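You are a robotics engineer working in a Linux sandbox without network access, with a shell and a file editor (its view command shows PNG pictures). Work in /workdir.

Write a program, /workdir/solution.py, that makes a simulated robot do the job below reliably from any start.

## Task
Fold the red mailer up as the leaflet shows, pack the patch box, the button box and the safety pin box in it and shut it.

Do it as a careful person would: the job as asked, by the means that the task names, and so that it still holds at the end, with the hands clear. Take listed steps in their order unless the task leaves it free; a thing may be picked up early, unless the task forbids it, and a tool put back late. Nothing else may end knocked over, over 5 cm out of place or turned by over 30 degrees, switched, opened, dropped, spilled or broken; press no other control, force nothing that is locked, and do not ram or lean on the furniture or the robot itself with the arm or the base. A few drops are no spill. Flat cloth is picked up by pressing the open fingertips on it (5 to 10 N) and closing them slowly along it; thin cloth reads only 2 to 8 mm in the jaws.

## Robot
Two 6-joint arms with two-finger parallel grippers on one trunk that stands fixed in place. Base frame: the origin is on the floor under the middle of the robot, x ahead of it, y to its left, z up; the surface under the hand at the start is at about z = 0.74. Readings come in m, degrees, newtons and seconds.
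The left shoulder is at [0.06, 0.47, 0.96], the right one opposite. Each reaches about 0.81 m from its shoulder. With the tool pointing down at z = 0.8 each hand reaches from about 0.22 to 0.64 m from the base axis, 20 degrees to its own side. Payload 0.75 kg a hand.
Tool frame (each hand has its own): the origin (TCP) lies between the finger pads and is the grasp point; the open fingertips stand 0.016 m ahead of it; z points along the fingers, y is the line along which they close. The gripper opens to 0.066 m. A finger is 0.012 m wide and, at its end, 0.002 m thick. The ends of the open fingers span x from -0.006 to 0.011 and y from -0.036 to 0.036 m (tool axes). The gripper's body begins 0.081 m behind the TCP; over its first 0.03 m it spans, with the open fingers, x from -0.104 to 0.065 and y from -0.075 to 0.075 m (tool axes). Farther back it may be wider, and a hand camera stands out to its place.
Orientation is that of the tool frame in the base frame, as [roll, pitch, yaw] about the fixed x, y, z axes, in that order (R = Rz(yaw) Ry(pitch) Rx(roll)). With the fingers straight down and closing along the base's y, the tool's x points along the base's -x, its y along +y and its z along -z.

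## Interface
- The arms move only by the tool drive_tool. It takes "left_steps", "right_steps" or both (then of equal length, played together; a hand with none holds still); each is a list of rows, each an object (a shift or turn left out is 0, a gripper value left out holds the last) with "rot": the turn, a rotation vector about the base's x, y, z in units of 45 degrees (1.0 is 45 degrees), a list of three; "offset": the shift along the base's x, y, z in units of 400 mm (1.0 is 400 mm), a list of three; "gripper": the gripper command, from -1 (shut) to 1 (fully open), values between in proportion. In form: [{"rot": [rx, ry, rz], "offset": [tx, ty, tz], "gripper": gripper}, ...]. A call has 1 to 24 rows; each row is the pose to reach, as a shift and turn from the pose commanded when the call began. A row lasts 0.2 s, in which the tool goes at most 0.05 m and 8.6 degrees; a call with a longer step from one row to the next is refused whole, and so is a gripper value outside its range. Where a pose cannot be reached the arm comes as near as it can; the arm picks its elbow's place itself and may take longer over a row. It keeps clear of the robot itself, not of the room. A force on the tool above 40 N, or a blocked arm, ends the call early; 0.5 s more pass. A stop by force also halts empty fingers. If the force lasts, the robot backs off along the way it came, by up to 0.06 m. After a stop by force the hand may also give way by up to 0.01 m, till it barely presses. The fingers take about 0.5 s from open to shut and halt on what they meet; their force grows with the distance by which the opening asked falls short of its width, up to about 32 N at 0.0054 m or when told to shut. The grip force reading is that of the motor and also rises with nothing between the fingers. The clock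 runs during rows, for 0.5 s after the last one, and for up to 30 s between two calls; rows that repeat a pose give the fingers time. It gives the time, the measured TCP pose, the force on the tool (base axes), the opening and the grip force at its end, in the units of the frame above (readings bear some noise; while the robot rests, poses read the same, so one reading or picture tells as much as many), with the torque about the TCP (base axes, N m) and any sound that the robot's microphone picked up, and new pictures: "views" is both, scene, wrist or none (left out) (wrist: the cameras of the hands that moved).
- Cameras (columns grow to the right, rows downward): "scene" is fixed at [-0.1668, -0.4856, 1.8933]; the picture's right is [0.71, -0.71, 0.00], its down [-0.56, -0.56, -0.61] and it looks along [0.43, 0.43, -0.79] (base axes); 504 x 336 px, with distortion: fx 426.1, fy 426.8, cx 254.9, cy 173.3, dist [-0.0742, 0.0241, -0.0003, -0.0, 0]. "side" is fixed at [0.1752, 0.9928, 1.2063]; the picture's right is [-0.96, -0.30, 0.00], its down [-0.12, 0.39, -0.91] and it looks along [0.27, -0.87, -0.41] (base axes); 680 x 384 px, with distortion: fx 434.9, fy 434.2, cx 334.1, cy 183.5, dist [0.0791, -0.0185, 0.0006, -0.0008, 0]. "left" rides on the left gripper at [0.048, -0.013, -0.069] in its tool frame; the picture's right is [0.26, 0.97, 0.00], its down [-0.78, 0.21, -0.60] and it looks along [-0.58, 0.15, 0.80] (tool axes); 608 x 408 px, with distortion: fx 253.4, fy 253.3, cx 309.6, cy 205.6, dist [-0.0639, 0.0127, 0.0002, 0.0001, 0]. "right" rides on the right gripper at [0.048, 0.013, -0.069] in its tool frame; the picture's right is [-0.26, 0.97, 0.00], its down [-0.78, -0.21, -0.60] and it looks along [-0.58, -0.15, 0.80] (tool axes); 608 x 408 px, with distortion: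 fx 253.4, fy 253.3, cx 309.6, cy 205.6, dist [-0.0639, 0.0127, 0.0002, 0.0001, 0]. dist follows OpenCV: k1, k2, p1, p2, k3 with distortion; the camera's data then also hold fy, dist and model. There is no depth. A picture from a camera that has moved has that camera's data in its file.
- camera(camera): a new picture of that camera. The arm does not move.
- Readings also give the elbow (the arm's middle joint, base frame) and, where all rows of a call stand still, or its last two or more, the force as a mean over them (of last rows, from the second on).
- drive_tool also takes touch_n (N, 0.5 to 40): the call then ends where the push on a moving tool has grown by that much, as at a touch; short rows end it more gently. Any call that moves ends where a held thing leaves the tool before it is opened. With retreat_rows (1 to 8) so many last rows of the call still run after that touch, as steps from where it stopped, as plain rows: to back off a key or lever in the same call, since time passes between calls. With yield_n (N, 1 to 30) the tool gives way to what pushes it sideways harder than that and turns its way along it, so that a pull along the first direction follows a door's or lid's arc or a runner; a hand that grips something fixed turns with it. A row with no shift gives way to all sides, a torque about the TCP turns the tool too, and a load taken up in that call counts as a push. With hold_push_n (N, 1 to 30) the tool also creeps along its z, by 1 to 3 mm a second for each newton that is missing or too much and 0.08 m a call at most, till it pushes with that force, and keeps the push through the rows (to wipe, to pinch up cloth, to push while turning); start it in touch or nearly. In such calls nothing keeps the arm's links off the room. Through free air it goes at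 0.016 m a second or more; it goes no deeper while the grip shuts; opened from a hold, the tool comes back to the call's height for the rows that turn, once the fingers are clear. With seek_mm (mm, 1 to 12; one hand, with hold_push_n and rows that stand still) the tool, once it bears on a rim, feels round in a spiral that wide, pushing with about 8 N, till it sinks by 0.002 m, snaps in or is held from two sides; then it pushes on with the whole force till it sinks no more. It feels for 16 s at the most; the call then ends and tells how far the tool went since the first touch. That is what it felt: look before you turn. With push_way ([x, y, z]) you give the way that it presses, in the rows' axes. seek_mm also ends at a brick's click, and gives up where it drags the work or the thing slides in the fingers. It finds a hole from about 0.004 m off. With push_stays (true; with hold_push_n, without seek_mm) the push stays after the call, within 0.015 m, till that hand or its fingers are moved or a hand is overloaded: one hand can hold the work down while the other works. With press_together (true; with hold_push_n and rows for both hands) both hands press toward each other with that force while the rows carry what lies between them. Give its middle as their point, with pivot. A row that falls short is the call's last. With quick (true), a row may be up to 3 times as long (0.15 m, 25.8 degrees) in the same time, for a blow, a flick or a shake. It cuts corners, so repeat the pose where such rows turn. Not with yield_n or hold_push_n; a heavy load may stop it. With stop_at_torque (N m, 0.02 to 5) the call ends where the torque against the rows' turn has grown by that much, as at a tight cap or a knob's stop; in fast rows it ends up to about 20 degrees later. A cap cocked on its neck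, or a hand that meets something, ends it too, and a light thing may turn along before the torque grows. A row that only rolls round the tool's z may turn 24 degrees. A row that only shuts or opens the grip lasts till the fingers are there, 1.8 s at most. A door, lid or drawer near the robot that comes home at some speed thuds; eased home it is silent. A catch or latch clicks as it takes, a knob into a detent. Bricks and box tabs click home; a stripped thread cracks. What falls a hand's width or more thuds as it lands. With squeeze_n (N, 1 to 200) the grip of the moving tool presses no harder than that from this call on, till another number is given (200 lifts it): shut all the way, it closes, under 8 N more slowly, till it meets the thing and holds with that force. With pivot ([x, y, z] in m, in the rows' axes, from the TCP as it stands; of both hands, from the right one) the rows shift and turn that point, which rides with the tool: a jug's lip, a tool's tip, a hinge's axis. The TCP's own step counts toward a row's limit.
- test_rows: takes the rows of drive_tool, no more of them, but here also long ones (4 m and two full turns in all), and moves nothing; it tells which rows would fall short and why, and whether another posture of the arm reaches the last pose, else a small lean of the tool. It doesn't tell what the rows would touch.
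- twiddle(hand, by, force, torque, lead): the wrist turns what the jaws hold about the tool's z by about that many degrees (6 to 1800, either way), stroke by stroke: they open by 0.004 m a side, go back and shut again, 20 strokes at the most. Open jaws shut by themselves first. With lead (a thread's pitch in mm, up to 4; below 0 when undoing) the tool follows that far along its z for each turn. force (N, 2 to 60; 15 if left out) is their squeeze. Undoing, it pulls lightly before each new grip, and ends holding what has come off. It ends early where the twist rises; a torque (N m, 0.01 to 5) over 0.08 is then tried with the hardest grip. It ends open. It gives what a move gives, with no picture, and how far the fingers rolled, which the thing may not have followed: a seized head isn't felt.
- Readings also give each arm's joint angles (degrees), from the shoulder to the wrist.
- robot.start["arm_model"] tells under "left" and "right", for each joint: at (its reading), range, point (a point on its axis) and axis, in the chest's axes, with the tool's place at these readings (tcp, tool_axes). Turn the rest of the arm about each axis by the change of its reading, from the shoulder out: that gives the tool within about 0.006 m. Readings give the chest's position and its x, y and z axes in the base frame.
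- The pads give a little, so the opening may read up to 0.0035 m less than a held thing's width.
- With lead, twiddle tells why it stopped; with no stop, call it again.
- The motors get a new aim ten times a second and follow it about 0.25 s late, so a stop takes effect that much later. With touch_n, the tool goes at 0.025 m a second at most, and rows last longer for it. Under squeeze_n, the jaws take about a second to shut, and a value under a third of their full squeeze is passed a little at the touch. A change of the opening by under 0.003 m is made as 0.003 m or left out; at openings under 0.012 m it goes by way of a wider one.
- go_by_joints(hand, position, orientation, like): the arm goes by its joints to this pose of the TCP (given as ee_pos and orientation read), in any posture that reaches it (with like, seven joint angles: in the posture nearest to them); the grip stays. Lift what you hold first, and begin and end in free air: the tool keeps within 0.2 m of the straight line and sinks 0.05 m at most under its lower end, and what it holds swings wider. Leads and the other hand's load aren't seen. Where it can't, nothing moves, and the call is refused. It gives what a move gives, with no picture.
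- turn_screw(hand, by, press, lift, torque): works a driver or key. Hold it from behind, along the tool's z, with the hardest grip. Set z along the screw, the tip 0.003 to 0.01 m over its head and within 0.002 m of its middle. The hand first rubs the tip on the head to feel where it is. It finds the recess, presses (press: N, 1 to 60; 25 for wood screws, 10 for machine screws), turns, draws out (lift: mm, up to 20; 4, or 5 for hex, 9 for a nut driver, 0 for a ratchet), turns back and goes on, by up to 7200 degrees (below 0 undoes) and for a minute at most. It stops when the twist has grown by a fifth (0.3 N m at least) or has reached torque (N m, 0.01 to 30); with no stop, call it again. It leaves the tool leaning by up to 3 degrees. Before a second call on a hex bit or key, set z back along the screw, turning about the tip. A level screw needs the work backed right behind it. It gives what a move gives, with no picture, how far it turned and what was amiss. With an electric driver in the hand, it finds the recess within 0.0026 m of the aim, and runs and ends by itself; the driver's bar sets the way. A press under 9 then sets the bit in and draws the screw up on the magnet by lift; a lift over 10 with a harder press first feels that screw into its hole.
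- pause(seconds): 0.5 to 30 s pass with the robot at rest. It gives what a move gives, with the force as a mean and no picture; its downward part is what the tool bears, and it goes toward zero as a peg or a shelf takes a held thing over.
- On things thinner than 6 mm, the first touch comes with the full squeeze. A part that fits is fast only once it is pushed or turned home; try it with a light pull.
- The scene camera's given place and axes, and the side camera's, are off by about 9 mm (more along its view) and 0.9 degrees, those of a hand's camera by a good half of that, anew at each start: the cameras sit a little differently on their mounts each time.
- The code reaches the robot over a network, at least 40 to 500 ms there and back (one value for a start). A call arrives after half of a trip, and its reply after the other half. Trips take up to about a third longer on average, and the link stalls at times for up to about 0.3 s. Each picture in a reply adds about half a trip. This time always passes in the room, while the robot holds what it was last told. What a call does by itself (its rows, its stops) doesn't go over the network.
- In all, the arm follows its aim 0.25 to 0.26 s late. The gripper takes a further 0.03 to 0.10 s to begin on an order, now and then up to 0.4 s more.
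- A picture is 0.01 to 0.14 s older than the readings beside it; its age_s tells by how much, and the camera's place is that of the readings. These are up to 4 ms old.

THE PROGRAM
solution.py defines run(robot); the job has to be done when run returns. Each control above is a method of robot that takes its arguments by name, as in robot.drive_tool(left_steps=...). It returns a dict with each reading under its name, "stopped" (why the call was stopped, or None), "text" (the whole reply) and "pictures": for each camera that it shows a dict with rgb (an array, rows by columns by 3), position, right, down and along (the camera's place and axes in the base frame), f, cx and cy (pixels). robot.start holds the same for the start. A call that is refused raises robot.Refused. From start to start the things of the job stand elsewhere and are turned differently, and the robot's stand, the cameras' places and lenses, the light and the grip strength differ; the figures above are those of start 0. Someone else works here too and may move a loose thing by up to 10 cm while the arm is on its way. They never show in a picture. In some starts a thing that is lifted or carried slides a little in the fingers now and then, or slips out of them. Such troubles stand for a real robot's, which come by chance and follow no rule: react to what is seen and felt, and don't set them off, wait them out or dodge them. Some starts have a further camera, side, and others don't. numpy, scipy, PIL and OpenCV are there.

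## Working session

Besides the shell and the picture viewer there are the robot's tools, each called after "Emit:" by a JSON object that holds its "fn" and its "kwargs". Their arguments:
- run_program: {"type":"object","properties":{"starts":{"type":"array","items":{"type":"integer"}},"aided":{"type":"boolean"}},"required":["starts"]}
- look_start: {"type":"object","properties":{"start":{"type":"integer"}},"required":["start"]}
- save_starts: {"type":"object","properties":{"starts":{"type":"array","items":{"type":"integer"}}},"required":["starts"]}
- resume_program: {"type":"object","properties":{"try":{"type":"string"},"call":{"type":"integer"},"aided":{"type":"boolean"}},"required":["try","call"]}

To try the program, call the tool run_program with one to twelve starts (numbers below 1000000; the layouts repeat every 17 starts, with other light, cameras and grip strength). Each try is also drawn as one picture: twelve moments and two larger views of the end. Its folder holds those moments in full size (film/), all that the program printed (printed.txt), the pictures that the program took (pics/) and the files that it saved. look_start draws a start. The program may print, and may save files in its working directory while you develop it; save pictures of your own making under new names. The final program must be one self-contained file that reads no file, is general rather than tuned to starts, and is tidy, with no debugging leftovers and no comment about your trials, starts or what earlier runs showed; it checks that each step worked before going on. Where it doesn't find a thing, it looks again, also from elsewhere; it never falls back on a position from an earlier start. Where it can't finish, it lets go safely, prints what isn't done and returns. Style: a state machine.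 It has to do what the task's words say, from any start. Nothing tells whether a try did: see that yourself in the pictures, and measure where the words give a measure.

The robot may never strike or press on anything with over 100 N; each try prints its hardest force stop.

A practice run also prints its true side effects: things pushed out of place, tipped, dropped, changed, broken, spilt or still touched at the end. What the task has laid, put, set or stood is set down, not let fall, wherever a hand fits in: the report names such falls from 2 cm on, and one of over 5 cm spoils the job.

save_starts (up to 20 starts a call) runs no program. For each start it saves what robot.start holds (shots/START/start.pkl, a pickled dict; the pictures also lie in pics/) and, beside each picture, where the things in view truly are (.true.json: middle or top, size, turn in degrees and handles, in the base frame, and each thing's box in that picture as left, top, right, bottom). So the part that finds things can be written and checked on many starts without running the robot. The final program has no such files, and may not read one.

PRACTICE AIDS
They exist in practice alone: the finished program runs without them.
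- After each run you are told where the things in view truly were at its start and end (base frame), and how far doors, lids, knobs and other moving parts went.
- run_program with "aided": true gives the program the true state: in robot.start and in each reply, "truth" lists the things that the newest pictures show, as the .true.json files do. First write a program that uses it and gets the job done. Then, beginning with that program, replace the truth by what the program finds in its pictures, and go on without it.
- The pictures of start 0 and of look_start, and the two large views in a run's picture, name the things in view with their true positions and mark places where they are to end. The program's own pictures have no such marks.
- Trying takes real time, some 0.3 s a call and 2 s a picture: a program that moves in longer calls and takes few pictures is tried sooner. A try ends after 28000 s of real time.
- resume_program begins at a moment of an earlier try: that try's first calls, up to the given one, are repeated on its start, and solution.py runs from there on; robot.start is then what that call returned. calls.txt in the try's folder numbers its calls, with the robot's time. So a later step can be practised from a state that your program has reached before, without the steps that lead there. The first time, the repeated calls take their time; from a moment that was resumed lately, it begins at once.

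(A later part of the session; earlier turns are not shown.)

```bash
cd /workdir && ls && cat src/a_geometry.py
```

```text
__pycache__
chk.py
core.py
dev.py
dry.sh
exp_cal.py
exp_job.py
kin.py
lab.py
lib0.py
mk.sh
mock.py
pics
runs
sheet.py
shots
solution.py
src
start0
t1.py
t2.py
t3.py
t4.py
t5.py
t6.py
t7.py
t8.py
t9.py
up.py
v
vis.py
"""Folds a roll-end mailer, packs three small boxes into it and shuts it.

Lengths are in metres and angles in degrees, except in the mailer's own frame, which is in
millimetres: X from the front wall toward the lid, Y to the left, Z up from the table.
"""
import math

import cv2
import numpy as np
from scipy.optimize import least_squares
from scipy.spatial.transform import Rotation

A = np.array
EX, EY, EZ = np.eye(3)
TABLE = 0.74
CARD = 0.003


class Trouble(Exception):
    """A step did not work and cannot be put right."""


def unit(v):
    v = A(v, float)
    return v / np.linalg.norm(v)


def rotm(v):
    return cv2.Rodrigues(A(v, float))[0]


def rotv(R):
    return Rotation.from_matrix(R).as_rotvec()


def rot(axis, deg):
    return rotm(unit(axis) * math.radians(deg))


def rz(deg):
    return rot(EZ, deg)


def cosd(a):
    return math.cos(math.radians(a))


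def sind(a):
    return math.sin(math.radians(a))


def turn_between(R0, R1):
    return math.degrees(np.linalg.norm(rotv(R1 @ R0.T)))


def aim(azimuth, tilt, roll=0):
    """Axes of a hand whose fingers lean by tilt from straight down toward azimuth.

    With no roll the fingers lie side by side and the hand's camera is beneath them; a roll of 90
    puts one finger under the other and the camera on the left."""
    return rz(azimuth) @ rot(EY, -tilt) @ np.diag([-1.0, 1.0, -1.0]) @ rz(roll)


def arc(cx, cy, r, a0, a1):
    return [(cx + r * cosd(a), cy + r * sind(a)) for a in np.linspace(a0, a1, 5)]


def make_panels():
    """name: (parent, point on the crease, its axis, outline), all as the blank lies flat."""
    panels = {}

    def add(name, parent, pivot, axis, outline):
        poly = A(outline, float) / 1000
        if cv2.contourArea(poly.astype('float32'), True) < 0:
            poly = poly[::-1]
        panels[name] = (parent, A([*pivot, 1.5]) / 1000, A(axis, float), poly)

    add('base', None, (0, 0), EZ, [(-59, -98.3), (59, -98.3), (59, 98.3), (-59, 98.3)])
    add('front', 'base', (-59, 0), EY,
        [(-59, -95), (-59, 95), (-132, 95)] + arc(-132, 0, 10, 90, -90) + [(-132, -95)])
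    add('back', 'base', (59, 0), -EY, [(59, -95), (59, 95), (132.2, 95), (132.2, -95)])
    add('lid', 'back', (132.2, 0), -EY, [(132.2, -87.2), (132.2, 87.2), (247, 87.2), (247, -87.2)])
    add('tuck', 'lid', (247, 0), -EY,
        [(247, -82.3), (247, 82.3)] + arc(294.7, 64.3, 18, 90, 0) + arc(294.7, -64.3, 18, 0, -90))
    ear = [(62, 95), (130, 95), (127.5, 125), (114, 149.8), (62, 149.8)]
    wing = [(134, 87.2), (239.5, 87.2), (217, 151), (183, 151), (170, 142), (159.7, 133),
            (147.7, 119.4), (138.3, 104)]
    for side, s in (('l', 1), ('r', -1)):
        for name, parent, y, k, outline in (
                ('fe', 'front', 95, -1, ear), ('be', 'back', 95, 1, ear), ('w', 'lid', 87.2, 1, wing),
                ('o', 'base', 98.3, 1, [(-60.2, 98.3), (60.2, 98.3), (60.2, 171.3), (-60.2, 171.3)]),
                ('t', side + 'o', 171.3, 1, [(-57, 171.3), (57, 171.3), (57, 178.2), (-57, 178.2)]),
                ('i', side + 't', 178.2, 1, [(-56, 178.2), (56, 178.2), (53.2, 248.5), (-53.2, 248.5)])):
            add(side + name, parent, (0, s * y), s * EX, [(k * u, s * v) for u, v in outline])
    return panels


PANELS = make_panels()


def panel_frames(angles):
    """name: (R, t), which take a panel from the flat blank to its place at these crease angles."""
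    frames = {}
    for name, (parent, pivot, axis, _) in PANELS.items():
        if parent is None:
            frames[name] = (np.eye(3), np.zeros(3))
        else:
            R = rot(axis, angles.get(name, 0.0))
            Rp, tp = frames[parent]
            frames[name] = (Rp @ R, tp + Rp @ (pivot - R @ pivot))
    return frames


class Place:
    """Where the mailer's base lies on the table."""

    def __init__(self, x, y, yaw):
        self.x, self.y, self.yaw = x, y, yaw
        self.R, self.t = rz(yaw), A([x, y, TABLE])

    def at(self, *mm):
        return self.t + self.R @ np.ravel(mm) / 1000

    def local(self, p):
        return (A(p) - self.t) @ self.R * 1000
```

```bash
cd /workdir && cat src/c_arm.py
```

```text
PLAY = A([0.19, 0.47, 0.42, 0.2, 0.21, 0.22])
PLAY_PER_LOAD = A([0, 0.09, 0, 0, 0, 0])
SAG_PER_LOAD = A([0, 0.205, 0.09, 0.68, 0.38, 0])
TIP_IN_TOOL = A([0.0045, 0, 0.016])
UPPER_ARM, FOREARM, HAND = A([0.05955, 0, 0.3]), 0.3, 0.1997
OPEN = 0.066


class Arm:
    """One arm: its kinematics, the corrections found for them, its readings and its last command.

    The tip frame has the tool's axes and lies midway between the very ends of the fingers."""

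    def __init__(self, side, start):
        self.side, self.sign = side, -1 if side == 'left' else 1
        model = start['arm_model'][side]
        self.shoulder = A(model['point'][1]) + A(start['chest position']).round(3)
        self.limits = np.delete(A(model['range']), 2, 0)
        self.offsets, self.shift = np.zeros(6), np.zeros(3)
        self.read(start)
        view = View(start['pictures'][side])
        p, R = self.forward(self.q)
        self.lens_R, self.lens_t = R.T @ view.R, R.T @ (view.t - p)
        self.lens_given = self.lens_R, self.lens_t
        self.tip_R, self.tip_t = self.lens_R.T, self.lens_R.T @ (TIP_IN_TOOL - self.lens_t)
        self.grip = OPEN
        self.command, self.aim, self.way, self.trim = (p, R), self.q.copy(), np.zeros(6), np.zeros(6)
        self.goal = self.tip()
        self.sights = []

    def chain(self, q):
        R1 = rz(self.sign * q[0])
        R2 = R1 @ rot(EY, q[1])
        R3 = R2 @ rot(EY, q[2])
        R4 = R3 @ rz(self.sign * q[3])
        R = R4 @ rot(EY, q[4]) @ rz(self.sign * q[5])
        elbow = self.shoulder + R2 @ UPPER_ARM
        wrist = elbow + R3[:, 2] * FOREARM
        axes = A([self.sign * EZ, R1[:, 1], R1[:, 1], self.sign * R3[:, 2], R4[:, 1], self.sign * R[:, 2]])
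        return A([self.shoulder, self.shoulder, elbow, wrist, wrist, wrist]), axes, wrist + R[:, 2] * HAND, R

    def forward(self, q):
        return self.chain(q)[2:]

    def jacobian(self, q):
        points, axes, p, _ = self.chain(q)
        return np.vstack([np.cross(axes, p - points).T, axes.T]) * math.radians(1)

    def inverse(self, p, R, like=None):
        """Joint angles for a pose of the tool: with the wrist bent down, or nearest to the angles `like`."""
        w = p - R[:, 2] * HAND - self.shoulder
        a, b, d = np.linalg.norm(UPPER_ARM), FOREARM, np.linalg.norm(w)
        if d > a + b:
            return None
        azimuth = math.degrees(math.atan2(w[1], w[0]))
        upper = math.degrees(math.acos(w[2] / d) - math.acos((a * a + d * d - b * b) / (2 * a * d)))
        bend = 180 - math.degrees(math.acos((a * a + b * b - d * d) / (2 * a * b)))
        kink = math.degrees(math.atan2(UPPER_ARM[0], UPPER_ARM[2]))
        M = (rz(azimuth) @ rot(EY, upper + bend)).T @ R
        wrist = np.degrees([math.atan2(M[1, 2], M[0, 2]), math.acos(np.clip(M[2, 2], -1, 1)),
                            math.atan2(M[2, 1], -M[2, 0])])
        q = A([self.sign * azimuth, upper - kink, bend + kink,
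               self.sign * wrist[0], wrist[1], self.sign * wrist[2]])
        if like is None:
            return q
        ways = [like + (v - like + 180) % 360 - 180 for v in (q, q * [1, 1, 1, 1, -1, 1] + [0, 0, 0, 180, 0, 180])]
        return min(ways, key=lambda v: abs(v - like).sum())

    def read(self, reply):
        """Takes in a reply; the joint angles are sharpened by the finer reading of the tool's pose."""
        q = np.delete(A(reply[self.side + '_joint angles'], float), 2)
        seen = Rotation.from_euler('xyz', reply[self.side + '_orientation'], degrees=True).as_matrix()
        p, R = self.forward(q)
        weight = np.repeat([1 / 1e-4, 1 / 7e-4], 3)
        J = self.jacobian(q) * weight[:, None]
        miss = np.append(A(reply[self.side + '_ee_pos']) - p, rotv(seen @ R.T)) * weight
        self.q = q + np.linalg.solve(J.T @ J + np.eye(6) / 0.04 ** 2, J.T @ miss)
        self.width = reply[self.side + '_width']
        self.force = A(reply[self.side + '_contact_force'])

    def camera(self, q=None):
        p, R = self.forward((self.q if q is None else q) + self.offsets)
        return p + self.shift + R @ self.lens_t, R @ self.lens_R

    def tip(self, q=None):
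        p, R = self.camera(q)
        return p + R @ self.tip_t, R @ self.tip_R

    def solve(self, p, R, like=None):
        """The joint readings at which the tip frame truly has this pose, or None."""
        tool = R @ self.tip_R.T @ self.lens_R.T
        q = self.inverse(p - R @ self.tip_R.T @ self.tip_t - tool @ self.lens_t - self.shift, tool, like)
        if q is None:
            return None
        q = q - self.offsets
        return q if np.all(q > self.limits[:, 0] + 2) and np.all(q < self.limits[:, 1] - 1.5) else None

    def loads(self, q):
        """The torques that the arm's own weight puts on its joints."""
        points, axes, p, R = self.chain(q)
        shoulder, elbow, wrist = points[1:4]
        masses = ((0.8, shoulder + (elbow - shoulder) * 0.7), (0.32, elbow + (wrist - elbow) * 0.35),
                  (0.42, elbow + (wrist - elbow) * 0.85), (0.115, wrist + R[:, 2] * 0.045),
                  (0.6, p + R @ A([-0.02, 0, -0.1])))
        return A([sum(axes[j] @ np.cross(c - points[j], -9.81 * m * EZ) for m, c in masses[max(j - 1, 0):])
                  for j in range(6)])

    def lead(self, q):
        """The tool pose to command so that the joints, which sag and trail by their friction, come to q."""
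        change = q - self.aim
        moves = abs(change) > 0.04
        self.trim = np.where(moves & (change * self.way < 0), 0, self.trim)
        self.way = np.where(moves, np.sign(change), self.way)
        self.aim = np.where(moves, q, self.aim)
        load = self.loads(q)
        return self.forward(q + (PLAY + PLAY_PER_LOAD * abs(load)) * self.way - SAG_PER_LOAD * load + self.trim)

    def correct(self):
        """Has the next command take out what the joints of a hand in free air are still short of."""
        q = self.solve(*self.goal, self.aim)
        miss = q - self.q
        off = abs(miss) > 0.07
        self.trim = np.where(off, np.where(miss * self.way > 0, self.trim + miss, 0), self.trim)
        self.way, self.aim = np.where(off, np.sign(miss), self.way), q

    def restart(self):
        """After a call that ended early the command lies where the tool has got to."""
        self.command, self.aim = self.forward(self.q), self.q.copy()
        self.way, self.trim, self.goal = np.zeros(6), np.zeros(6), self.tip()

    def find_fingers(self, view):
        fit = fit_pose(view, self.tip_R, self.tip_t, lambda eye: finger_edges(self.width), finger_on_light,
                       (40, 25, 12, 6, 3), (0.005, 0.01))
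        if fit and fit['hits'] > 55:
            self.tip_R, self.tip_t = fit['R'], fit['t']
            self.goal = self.tip()
            return True
        return False


def calibrate(arms, places):
    """Fits joint offsets, camera mounts and the blank's places to all sights of the flat blank."""
    slack = np.concatenate([[0.7, 0.7, 0.8, 2.0, 2.0, 4.0], [0.002] * 3, [0.005] * 3, [0.01] * 3])

    def apply(x):
        for arm, v in zip(arms, x[:15 * len(arms)].reshape(-1, 15) * slack):
            arm.offsets, arm.shift = v[:6], v[6:9]
            arm.lens_t, arm.lens_R = arm.lens_given[1] + v[9:12], rotm(v[12:]) @ arm.lens_given[0]
        return [Place(p.x + v[0] / 100, p.y + v[1] / 100, p.yaw + v[2])
                for p, v in zip(places, x[15 * len(arms):].reshape(-1, 3))]

    def misses(x):
        moved, out = apply(x), [x[:15 * len(arms)], x[15 * len(arms):] / 10]
        for arm in arms:
            for q, index, fit, root in arm.sights:
                t, R = arm.camera(q)
                dR = R.T @ moved[index].R @ fit['R'].T
                out.append(root @ np.append(R.T @ (moved[index].t - t) - dR @ fit['t'], rotv(dR)))
        return np.concatenate(out)

    best = least_squares(misses, np.zeros(15 * len(arms) + 3 * len(places)), loss='soft_l1', f_scale=2,
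                         max_nfev=12, diff_step=None)
    places = apply(best.x)
    for arm in arms:
        arm.goal = arm.tip(arm.aim)
    return places


def sight(arm, view, place, index):
    """Notes how the camera of this arm sees the flat blank, for the calibration."""
    fit = fit_blank(view, place)
    if fit:
        spread = np.linalg.inv(fit['info']) * 0.8 ** 2 + np.diag([3e-4 ** 2] * 3 + [1e-3 ** 2] * 3)
        arm.sights.append((arm.q.copy(), index, fit, np.linalg.cholesky(np.linalg.inv(spread)).T))
    return fit


class Rig:
    """Both arms, moved along paths of their true fingertips."""

    def __init__(self, robot):
        self.robot = robot
        self.left, self.right = Arm('left', robot.start), Arm('right', robot.start)
        self.arms = (self.left, self.right)
        self.heard = []

    def take(self, reply):
        for arm in self.arms:
            arm.read(reply)
        self.heard += [line for line in reply['text'].split('\n') if 'sound' in line or 'heard' in line]
        return reply

    def look(self, arm):
        view = View(self.robot.camera(camera=arm.side)['pictures'][arm.side])
        view.t, view.R = arm.camera()
        return view

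    def move(self, paths, step=0.025, turn=6.0, **options):
        """paths: for each arm the same number of waypoints (point, axes, opening); None keeps a value.

        Tells whether the move ran to its end."""
        rows = {arm: [] for arm in paths}
        last = {arm: (*arm.goal, arm.grip) for arm in paths}
        legs = list(zip(*paths.values()))
        for leg, points in enumerate(legs, 1):
            ends = {arm: [old if new is None else new for new, old in zip(point, last[arm])]
                    for arm, point in zip(paths, points)}
            count = max(max(1, math.ceil(np.linalg.norm(p - last[arm][0]) / step - 1e-3),
                            math.ceil(turn_between(last[arm][1], R) / turn - 1e-3))
                        for arm, (p, R, _) in ends.items())
            shares = np.arange(1, count + 1) / count
            if leg == len(legs):
                shares = np.append(shares[:-1], 1 - A([0.45, 0.15, 0]) / count)
            for arm, (p, R, grip) in ends.items():
                p0, R0, grip0 = last[arm]
                for s in shares:
                    pose = p0 + (p - p0) * s, rotm(rotv(R @ R0.T) * s) @ R0
                    q = arm.solve(*pose, rows[arm][-1][1] if rows[arm] else arm.aim)
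                    if q is None:
                        raise Trouble(f'the {arm.side} hand cannot reach {pose[0].round(3)}')
                    rows[arm].append((pose, q, grip0 + (grip - grip0) * s))
            last = ends
        total = len(next(iter(rows.values())))
        size = math.ceil(total / math.ceil(total / 24))
        for first in range(0, total, size):
            steps = {}
            for arm in paths:
                p0, R0 = arm.command
                steps[arm.side + '_steps'] = []
                for arm.goal, q, arm.grip in rows[arm][first:first + size]:
                    arm.command = p, R = self.within_row(arm.command, arm.lead(q))
                    steps[arm.side + '_steps'].append(dict(
                        offset=((p - p0) / 0.4).tolist(), rot=(rotv(R @ R0.T) / math.radians(45)).tolist(),
                        gripper=float(np.clip(2 * arm.grip / OPEN - 1, -1, 1))))
            reply = self.take(self.robot.drive_tool(**steps, **options))
            if reply['stopped'] or 'short by' in reply['text']:
                for arm in paths:
                    arm.restart()
                return False
        return True

    @staticmethod
    def within_row(old, new):
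        share = min(1, 0.049 / (np.linalg.norm(new[0] - old[0]) + 1e-9),
                    8.5 / (turn_between(old[1], new[1]) + 1e-9))
        return old[0] + (new[0] - old[0]) * share, rotm(rotv(new[1] @ old[1].T) * share) @ old[1]

    def jump(self, arm, p, R, like=None):
        """Goes by the joints through free air; afterwards the commanded pose is known exactly."""
        q = arm.solve(p, R, like)
        if q is None:
            raise Trouble(f'the {arm.side} hand cannot reach {p.round(3)}')
        arm.aim, arm.trim = arm.q.copy(), np.zeros(6)
        arm.command = tool, axes = arm.lead(q)
        self.take(self.robot.go_by_joints(
            hand=arm.side, position=tool.tolist(), like=np.insert(q, 2, 0).tolist(),
            orientation=Rotation.from_matrix(axes).as_euler('xyz', degrees=True).tolist()))
        arm.goal = p, R

    def go(self, arm, p=None, R=None, grip=None, **options):
        return self.move({arm: [(p, R, grip)]}, **options)

    def settle(self, *arms, within=0.001):
        """Takes out what is left of the error of hands that hang in free air."""
        for _ in range(3):
            off = [arm for arm in arms if np.linalg.norm(arm.tip()[0] - arm.goal[0]) > within
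                   or turn_between(arm.tip()[1], arm.goal[1]) > 1.2]
            if not off:
                return
            for arm in off:
                arm.correct()
            self.move({arm: [(None, None, None)] for arm in off})
```

```bash
cd /workdir && cat src/b_vision.py; cat exp_cal.py exp_job.py lab.py mk.sh dry.sh
```

```text
class View:
    """A picture with its lens and the place of its camera."""

    def __init__(self, picture):
        self.rgb = picture['rgb'].astype('float32')
        f = picture['f']
        self.K = A([[f, 0, picture['cx']], [0, picture.get('fy', f), picture['cy']], [0, 0, 1]])
        self.dist = A(picture.get('dist', [0] * 5), float)
        u, _, v = np.linalg.svd(np.column_stack([picture[k] for k in ('right', 'down', 'along')]))
        self.R, self.t = u @ v, A(picture['position'], float)

    def pixel(self, Q):
        """Pixels of points that are given in the camera's frame."""
        z = np.maximum(Q[..., 2], 1e-3)
        x, y = Q[..., 0] / z, Q[..., 1] / z
        k1, k2, p1, p2, k3 = self.dist
        r2 = np.minimum(x * x + y * y, 2.5)
        g = 1 + r2 * (k1 + r2 * (k2 + r2 * k3))
        u = x * g + 2 * p1 * x * y + p2 * (r2 + 2 * x * x)
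        v = y * g + p1 * (r2 + 2 * y * y) + 2 * p2 * x * y
        return np.stack([self.K[0, 0] * u + self.K[0, 2], self.K[1, 1] * v + self.K[1, 2]], -1)

    def project(self, P):
        return self.pixel((P - self.t) @ self.R)

    def inside(self, uv, margin=4):
        h, w = self.rgb.shape[:2]
        return ((uv[..., 0] > margin) & (uv[..., 0] < w - 1 - margin)
                & (uv[..., 1] > margin) & (uv[..., 1] < h - 1 - margin))

    def sample(self, uv):
        uv = uv.astype('float32')
        return cv2.remap(self.rgb, uv[..., 0], uv[..., 1], cv2.INTER_LINEAR)

    def normals(self, Q, along, outward):
        """Unit normals in the picture of edges that run along `along` through the points Q."""
        uv = self.pixel(Q)
        d = self.pixel(Q + along * 1e-4) - uv
        n = np.column_stack([d[:, 1], -d[:, 0]]) / (np.linalg.norm(d, axis=1, keepdims=True) + 1e-12)
        return uv, n * np.where(np.sum((self.pixel(Q + outward * 1e-4) - uv) * n, 1) < 0, -1, 1)[:, None]

    def gradients(self, Q, n):
        """How far the pixels move along n when the points Q move by a metre along each axis."""
        uv = self.pixel(Q)
        return np.stack([np.sum((self.pixel(Q + e * 1e-5) - uv) * n, 1) / 1e-5 for e in np.eye(3)], 1)


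def redness(c):
    return (c[..., 0] - c[..., 1]) / (c[..., 0] + c[..., 1] + 6)


def is_table(c):
    return (redness(c) < -0.02) & (c[..., 1] > 30) & (c[..., 1] > 0.97 * c[..., 2])


def card_on_table(c):
    """Rates each step of the profiles c as a change from card to table."""
    red, table = redness(c), is_table(c)
    ok = (red[:, :-14] > 0.17) & (red[:, 2:-12] > 0.17) & table[:, 12:-2] & table[:, 14:]
    return np.where(ok, red[:, 5:-9] - red[:, 9:-5], -9), c[..., 0] - c[..., 1]


def finger_on_light(c):
    """Rates each step of the profiles c as a change from a dark finger to something lighter."""
    v = c.max(2)
    dark, light = np.maximum(v[:, :-14], v[:, 2:-12]), np.minimum(v[:, 12:-2], v[:, 14:])
    ok = (dark < 70) & (light > 1.6 * dark + 12)
    return np.where(ok, (v[:, 9:-5] - v[:, 5:-9]) / (light + 5) - 0.1, -9), -v


def find_edges(view, uv, n, reach, rate):
    """Looks along the normals n for the edge that `rate` describes; gives its pixels and which are found."""
    steps = np.arange(-reach - 4, reach + 4.01, 0.5)
    score, level = rate(view.sample(uv[:, None] + n[:, None] * steps[None, :, None]))
    score = score - 0.003 * abs(steps[7:-7])
    rows, k = np.arange(len(uv)), score.argmax(1)
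    window = level[rows[:, None], k[:, None] + np.arange(15)]
    high, low = window[:, :3].mean(1, keepdims=True), window[:, -3:].mean(1, keepdims=True)
    share = np.clip((window - low) / np.maximum(high - low, 1), -0.2, 1.2)
    found = uv + n * (steps[k + 7] + (share.sum(1) - 7.5) * 0.5)[:, None]
    return found, (score[rows, k] > 0) & view.inside(found)


def fit_pose(view, R, t, edges, rate, reaches, slack):
    """Fits the pose (R, t) of a rigid thing in the camera's frame to its edges in the picture."""
    R0, t0 = R, t
    for reach in reaches:
        P, along, outward = edges(-R.T @ t)
        Q = P @ R.T + t
        uv, n = view.normals(Q, along @ R.T, outward @ R.T)
        found, good = find_edges(view, uv, n, reach, rate)
        good &= (Q[:, 2] > 0.02) & view.inside(uv)
        if good.sum() < 15:
            return None
        P, n, found = P[good], n[good], found[good]
        for _ in range(6):
            Q = P @ R.T + t
            miss = np.sum((found - view.pixel(Q)) * n, 1)
            G = view.gradients(Q, n)
            J = np.hstack([G, np.cross(Q, G)])
            scale = max(0.5, min(reach / 2, 1.5 * np.median(abs(miss))))
            weight = 1 / (1 + (miss / scale) ** 2)
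            info = J.T @ (J * weight[:, None])
            gone = np.append(t - R @ R0.T @ t0, rotv(R @ R0.T))
            prior = (2 * scale / np.repeat(slack, 3)) ** 2
            x = np.linalg.solve(info + np.diag(prior), J.T @ (weight * miss) - prior * gone)
            R, t = rotm(x[3:]) @ R, rotm(x[3:]) @ t + x[:3]
    return dict(R=R, t=t, info=info, hits=int((abs(miss) < 1).sum()), found=len(miss))


def make_rim():
    """Points on the outline of the flat blank and their outward normals."""
    shapes = [(p[3] * 1e4).astype('float32') for p in PANELS.values()]
    points, normals = [], []
    for name, (_, _, _, poly) in PANELS.items():
        for a, b in zip(poly, np.roll(poly, -1, 0)):
            length, d = np.linalg.norm(b - a), unit(b - a)
            out, count = A([d[1], -d[0]]), int(length / 0.004) - 1
            for s in np.linspace(0.004, length - 0.004, count) if count > 1 else [length / 2]:
                p = a + d * s
                covered = any(cv2.pointPolygonTest(shape, tuple((p + out * e) * 1e4), False) >= 0
                              for shape in shapes for e in (0.002, 0.007))
                tab = name in ('li', 'ri') and abs(out[1]) > 0.9 and 0.016 < abs(p[0]) < 0.046
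                if not covered and not tab:
                    points.append([*p, 0])
                    normals.append([*out, 0])
    return A(points), A(normals)


RIM, RIM_NORMALS = make_rim()


def blank_edges(eye):
    facing = np.sum((eye - RIM) * RIM_NORMALS, 1) > 0
    return RIM + np.where(facing, CARD / 2, CARD)[:, None] * EZ, np.cross(EZ, RIM_NORMALS), RIM_NORMALS


def fit_blank(view, place):
    """The pose of the flat blank in the camera's frame, if enough of its outline is seen."""
    fit = fit_pose(view, view.R.T @ place.R, view.R.T @ (place.t - view.t), blank_edges, card_on_table,
                   (40, 25, 14, 8, 4, 3), (0.04, 0.15))
    return fit if fit and fit['hits'] > 70 and fit['hits'] > 0.85 * fit['found'] else None


def finger_edges(width):
    """The edges of both fingertips that the hand's camera sees, in the frame of the tips."""
    points, along, outward = [], [], []
    for s in (1, -1):
        mirror = A([1, s, 1])
        for start, d, steps in (([4.86, 2.29, 0], [0.205, 0.415, -1], np.linspace(3, 25, 12)),
                                ([-4.86, 0, 0], [-0.357, 0.097, -1], np.linspace(3, 25, 12)),
                                ([-4.86, 0, 0], [1, 0, 0], np.linspace(1.5, 8.2, 10))):
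            for k in steps:
                p = A(start) + A(d) * k
                points.append((p / 1000 + EY * width / 2) * mirror)
                along.append(A(d) * mirror)
                outward.append(unit(p - [0, 2, -8]) * mirror)
    return A(points), A(along), A(outward)


def truth_place(P):
    m=P.T['red mailer']; return Place(m['centre'][0],m['centre'][1],m['yaw']+90)
def err(arm):
    p,R=arm.tip(); return np.append((p-arm.goal[0])*1000,np.degrees(rotv(R@arm.goal[1].T)))
NAMES={'front':'front wall','back':'back wall','lid':'lid','tuck':'tuck flap'}
for _s,_w in (('l','left'),('r','right')):
    NAMES.update({_s+'fe':_w+' front ear',_s+'be':_w+' back ear',_s+'w':_w+' lid wing',_s+'o':_w+' outer wall',_s+'t':_w+' wall top',_s+'i':_w+' inner wall'})
class Job:
    def __init__(self,rig):
        self.rig=rig; self.place=rig.place; self.angles={}
        if lab.DRY:
            import mock; mock.Mock.job=self
    def pose(self,point,az,tilt,roll=0,grip=0.0,lower=False):
        R=self.place.R@aim(az,tilt,roll); p=self.place.at(point)
        if lower: p=p+R[:,1]*np.sign(R[2,1])*grip/2
        return p,R,grip
    def where(self,arm,lower=False):
        p,R=arm.tip()
        return self.place.local(p-R[:,1]*np.sign(R[2,1])*arm.width/2 if lower else p)
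    def truth(self,tag='',cam=None,place=False,**expect):
        P=self.rig.robot
        if lab.DRY:
            self.angles.update(expect); print(tag); return
        if cam: P.camera(camera=cam)
        for k,n in NAMES.items():
            if n in P.T: self.angles[k]=P.T[n]['now']
        m=P.T.get('red mailer'); s=''
        if m:
            s='at %s yaw %+.0f tilt %s'%(self.place.local(m['centre']).round(),m['yaw']+90-self.place.yaw,m['tilt'])
            if place: self.place=exact_place(P)
        print('[%d]'%P.n,tag,s,' '.join('%s=%.0f'%(k,v) if abs(v)>5 else '%s=%.1f'%(k,v) for k,v in self.angles.items() if abs(v)>.5 and NAMES[k] in P.T))
    def snap(self):
        if lab.DRY: self.rig.robot._r.snap()
def exact_place(P):
    m=P.T['red mailer']; pl=truth_place(P); U=[(0,0)]; V=[m['centre'][:2]]
    for n,u in (('front wall',(-59,0)),('back wall',(59,0)),('left outer wall',(0,98.3)),('right outer wall',(0,-98.3))):
        if n in P.T: U.append(u); V.append(P.T[n]['pivot'][:2])
    U=A(U)/1000; V=A(V); f=least_squares(lambda x:np.append((U@rz(x[2])[:2,:2].T+x[:2]-V).ravel(),(x[2]-pl.yaw)*.001),[pl.x,pl.y,pl.yaw]); return Place(*f.x)
def drag(J,arm,pt,goal,az=90,grip=.045,tilt=0,depth=7):
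    rig=J.rig; pl=J.place
    rig.go(arm,*J.pose((*pt,25),az,tilt,grip=grip)); rig.go(arm,*J.pose((*pt,3-depth),az,tilt,grip=grip),step=.006); way=[]
    for s in np.linspace(0,1,5)[1:]:
        J.place=Place(pl.x+(goal.x-pl.x)*s,pl.y+(goal.y-pl.y)*s,pl.yaw+(goal.yaw-pl.yaw)*min(1,s*1.2)); way.append(J.pose((*pt,3-depth),az,tilt,grip=grip))
    rig.move({arm:way},step=.01,turn=2); rig.go(arm,*J.pose((*pt,25),az,tilt,grip=grip))
def hold(J,arm,pt,az,tilt,roll=0,depth=6,jump=True):
    rig=J.rig
    (rig.jump if jump else rig.go)(arm,*J.pose((*pt,60),az,tilt,roll)[:2]); rig.go(arm,*J.pose((*pt,15),az,tilt,roll))
    rig.go(arm,*J.pose((*pt,3+5*sind(tilt)-depth),az,tilt,roll),step=.006); print('hold',J.where(arm),arm.force)
"dev harness: logging robot proxy, truth, checkpoints"
import pickle, contextlib, glob, time, traceback, numpy as np
np.set_printoptions(precision=1,suppress=True,linewidth=170)
DRY=False
class Proxy:
    def __init__(s,robot,n0=0):
        s._r=robot; s.start=robot.start; s.Refused=robot.Refused; s.n=n0; s.log=[]; s.T={}; s.note('start',{},robot.start)
    def note(s,name,kw,r):
        if r.get('truth'): s.T={t['name'].replace('red mailer ',''):t for t in r['truth']}
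        s.log.append(dict(n=s.n,name=name,kw=kw,r={k:v for k,v in r.items() if k!='pictures'}))
        if r.get('stopped'): print('   [%d] stopped:'%s.n,r['stopped'][:140])
        for l in r.get('text','').split('\n'):
            if 'short by' in l or 'sound' in l or 'heard' in l: print('   [%d]'%s.n,l[:200])
    def __getattr__(s,name):
        if name.startswith('_'): raise AttributeError(name)
        def f(**kw):
            s.n+=1; r=getattr(s._r,name)(**kw); s.note(name,kw,r); return r
        return f
    def angles(s,tag=''):
        m=s.T.get('red mailer',{})
        print('[%d]'%s.n,tag,m.get('centre'),m.get('yaw',-90)+90,m.get('tilt'),{short(k):v['now'] for k,v in s.T.items() if abs(v.get('now',0))>0.9})
def short(k):
    k=k.replace(' wall','').replace('lid wing','wing'); w=k.split()
    return k if len(w)==1 else ''.join(x[0] for x in w)
def save(job,name):
    rig=getattr(job,'rig',job); r=rig.robot; rig.robot=None
    import copy
    pickle.dump((r.n,freeze(job)),open(f'ck_{name}.pkl','wb')); rig.robot=r; print('CHECKPOINT',name,'call',r.n)
def freeze(o,memo=None):
    memo={} if memo is None else memo
    if id(o) in memo: return memo[id(o)]
    if isinstance(o,dict): return {k:freeze(v,memo) for k,v in o.items()}
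    if isinstance(o,(list,tuple)): return type(o)(freeze(v,memo) for v in o)
    if hasattr(o,'__dict__') and not callable(o):
        d=memo[id(o)]={'__cls':type(o).__name__}; d.update({k:freeze(v,memo) for k,v in o.__dict__.items()}); return d
    return o
def thaw(o,G,memo=None):
    memo={} if memo is None else memo
    if id(o) in memo: return memo[id(o)]
    if isinstance(o,dict):
        if '__cls' in o:
            x=memo[id(o)]=object.__new__(G[o['__cls']]); x.__dict__.update({k:thaw(v,G,memo) for k,v in o.items() if k!='__cls'}); return x
        return {k:thaw(v,G,memo) for k,v in o.items()}
    if isinstance(o,(list,tuple)): return type(o)(thaw(v,G,memo) for v in o)
    return o
def load(run,name,P,G):
    n,o=pickle.load(open(glob.glob(f'/workdir/runs/{run}/ck_{name}.pkl')[0],'rb')); job=thaw(o,G); rig=getattr(job,'rig',job); rig.robot=P
    if P is not None: P.n=n
    return job
def main(robot,body):
    with open('out.txt','w',buffering=1) as f, contextlib.redirect_stdout(f):
        P=Proxy(robot); t=time.time()
        try: body(P)
        except Exception: traceback.print_exc(file=f)
        finally: pickle.dump(P.log,open('log.pkl','wb')); print('real time %.0f s'%(time.time()-t))
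#!/bin/bash
# usage: mk.sh < body(P) ; src/*.py + experiment body -> solution.py
cd /workdir; cat src/*.py > core.py
{ cat core.py; echo "
import sys; sys.path.insert(0,'/workdir')
import lab
def run(robot): lab.main(robot,body)"; cat; } > solution.py
python3 -c "import solution"
#!/bin/bash
# dry.sh [start] : runs solution.body on the kinematic mock
cd /workdir; python3 - <<F
import solution,mock,lab
lab.save=lambda *a:None; lab.DRY=True
P=lab.Proxy(mock.Mock(${1:-0})); solution.Rig.look=lambda s,a:None
old=lab.load
def load(run,name,P_,G):
    j=old(run,name,P_,G); P._r=mock.Mock(0,getattr(j,'rig',j)); mock.Mock.job=j if hasattr(j,'rig') else None; return j
lab.load=load
solution.body(P); print('sim time %.0f'%P._r.time)
F
```

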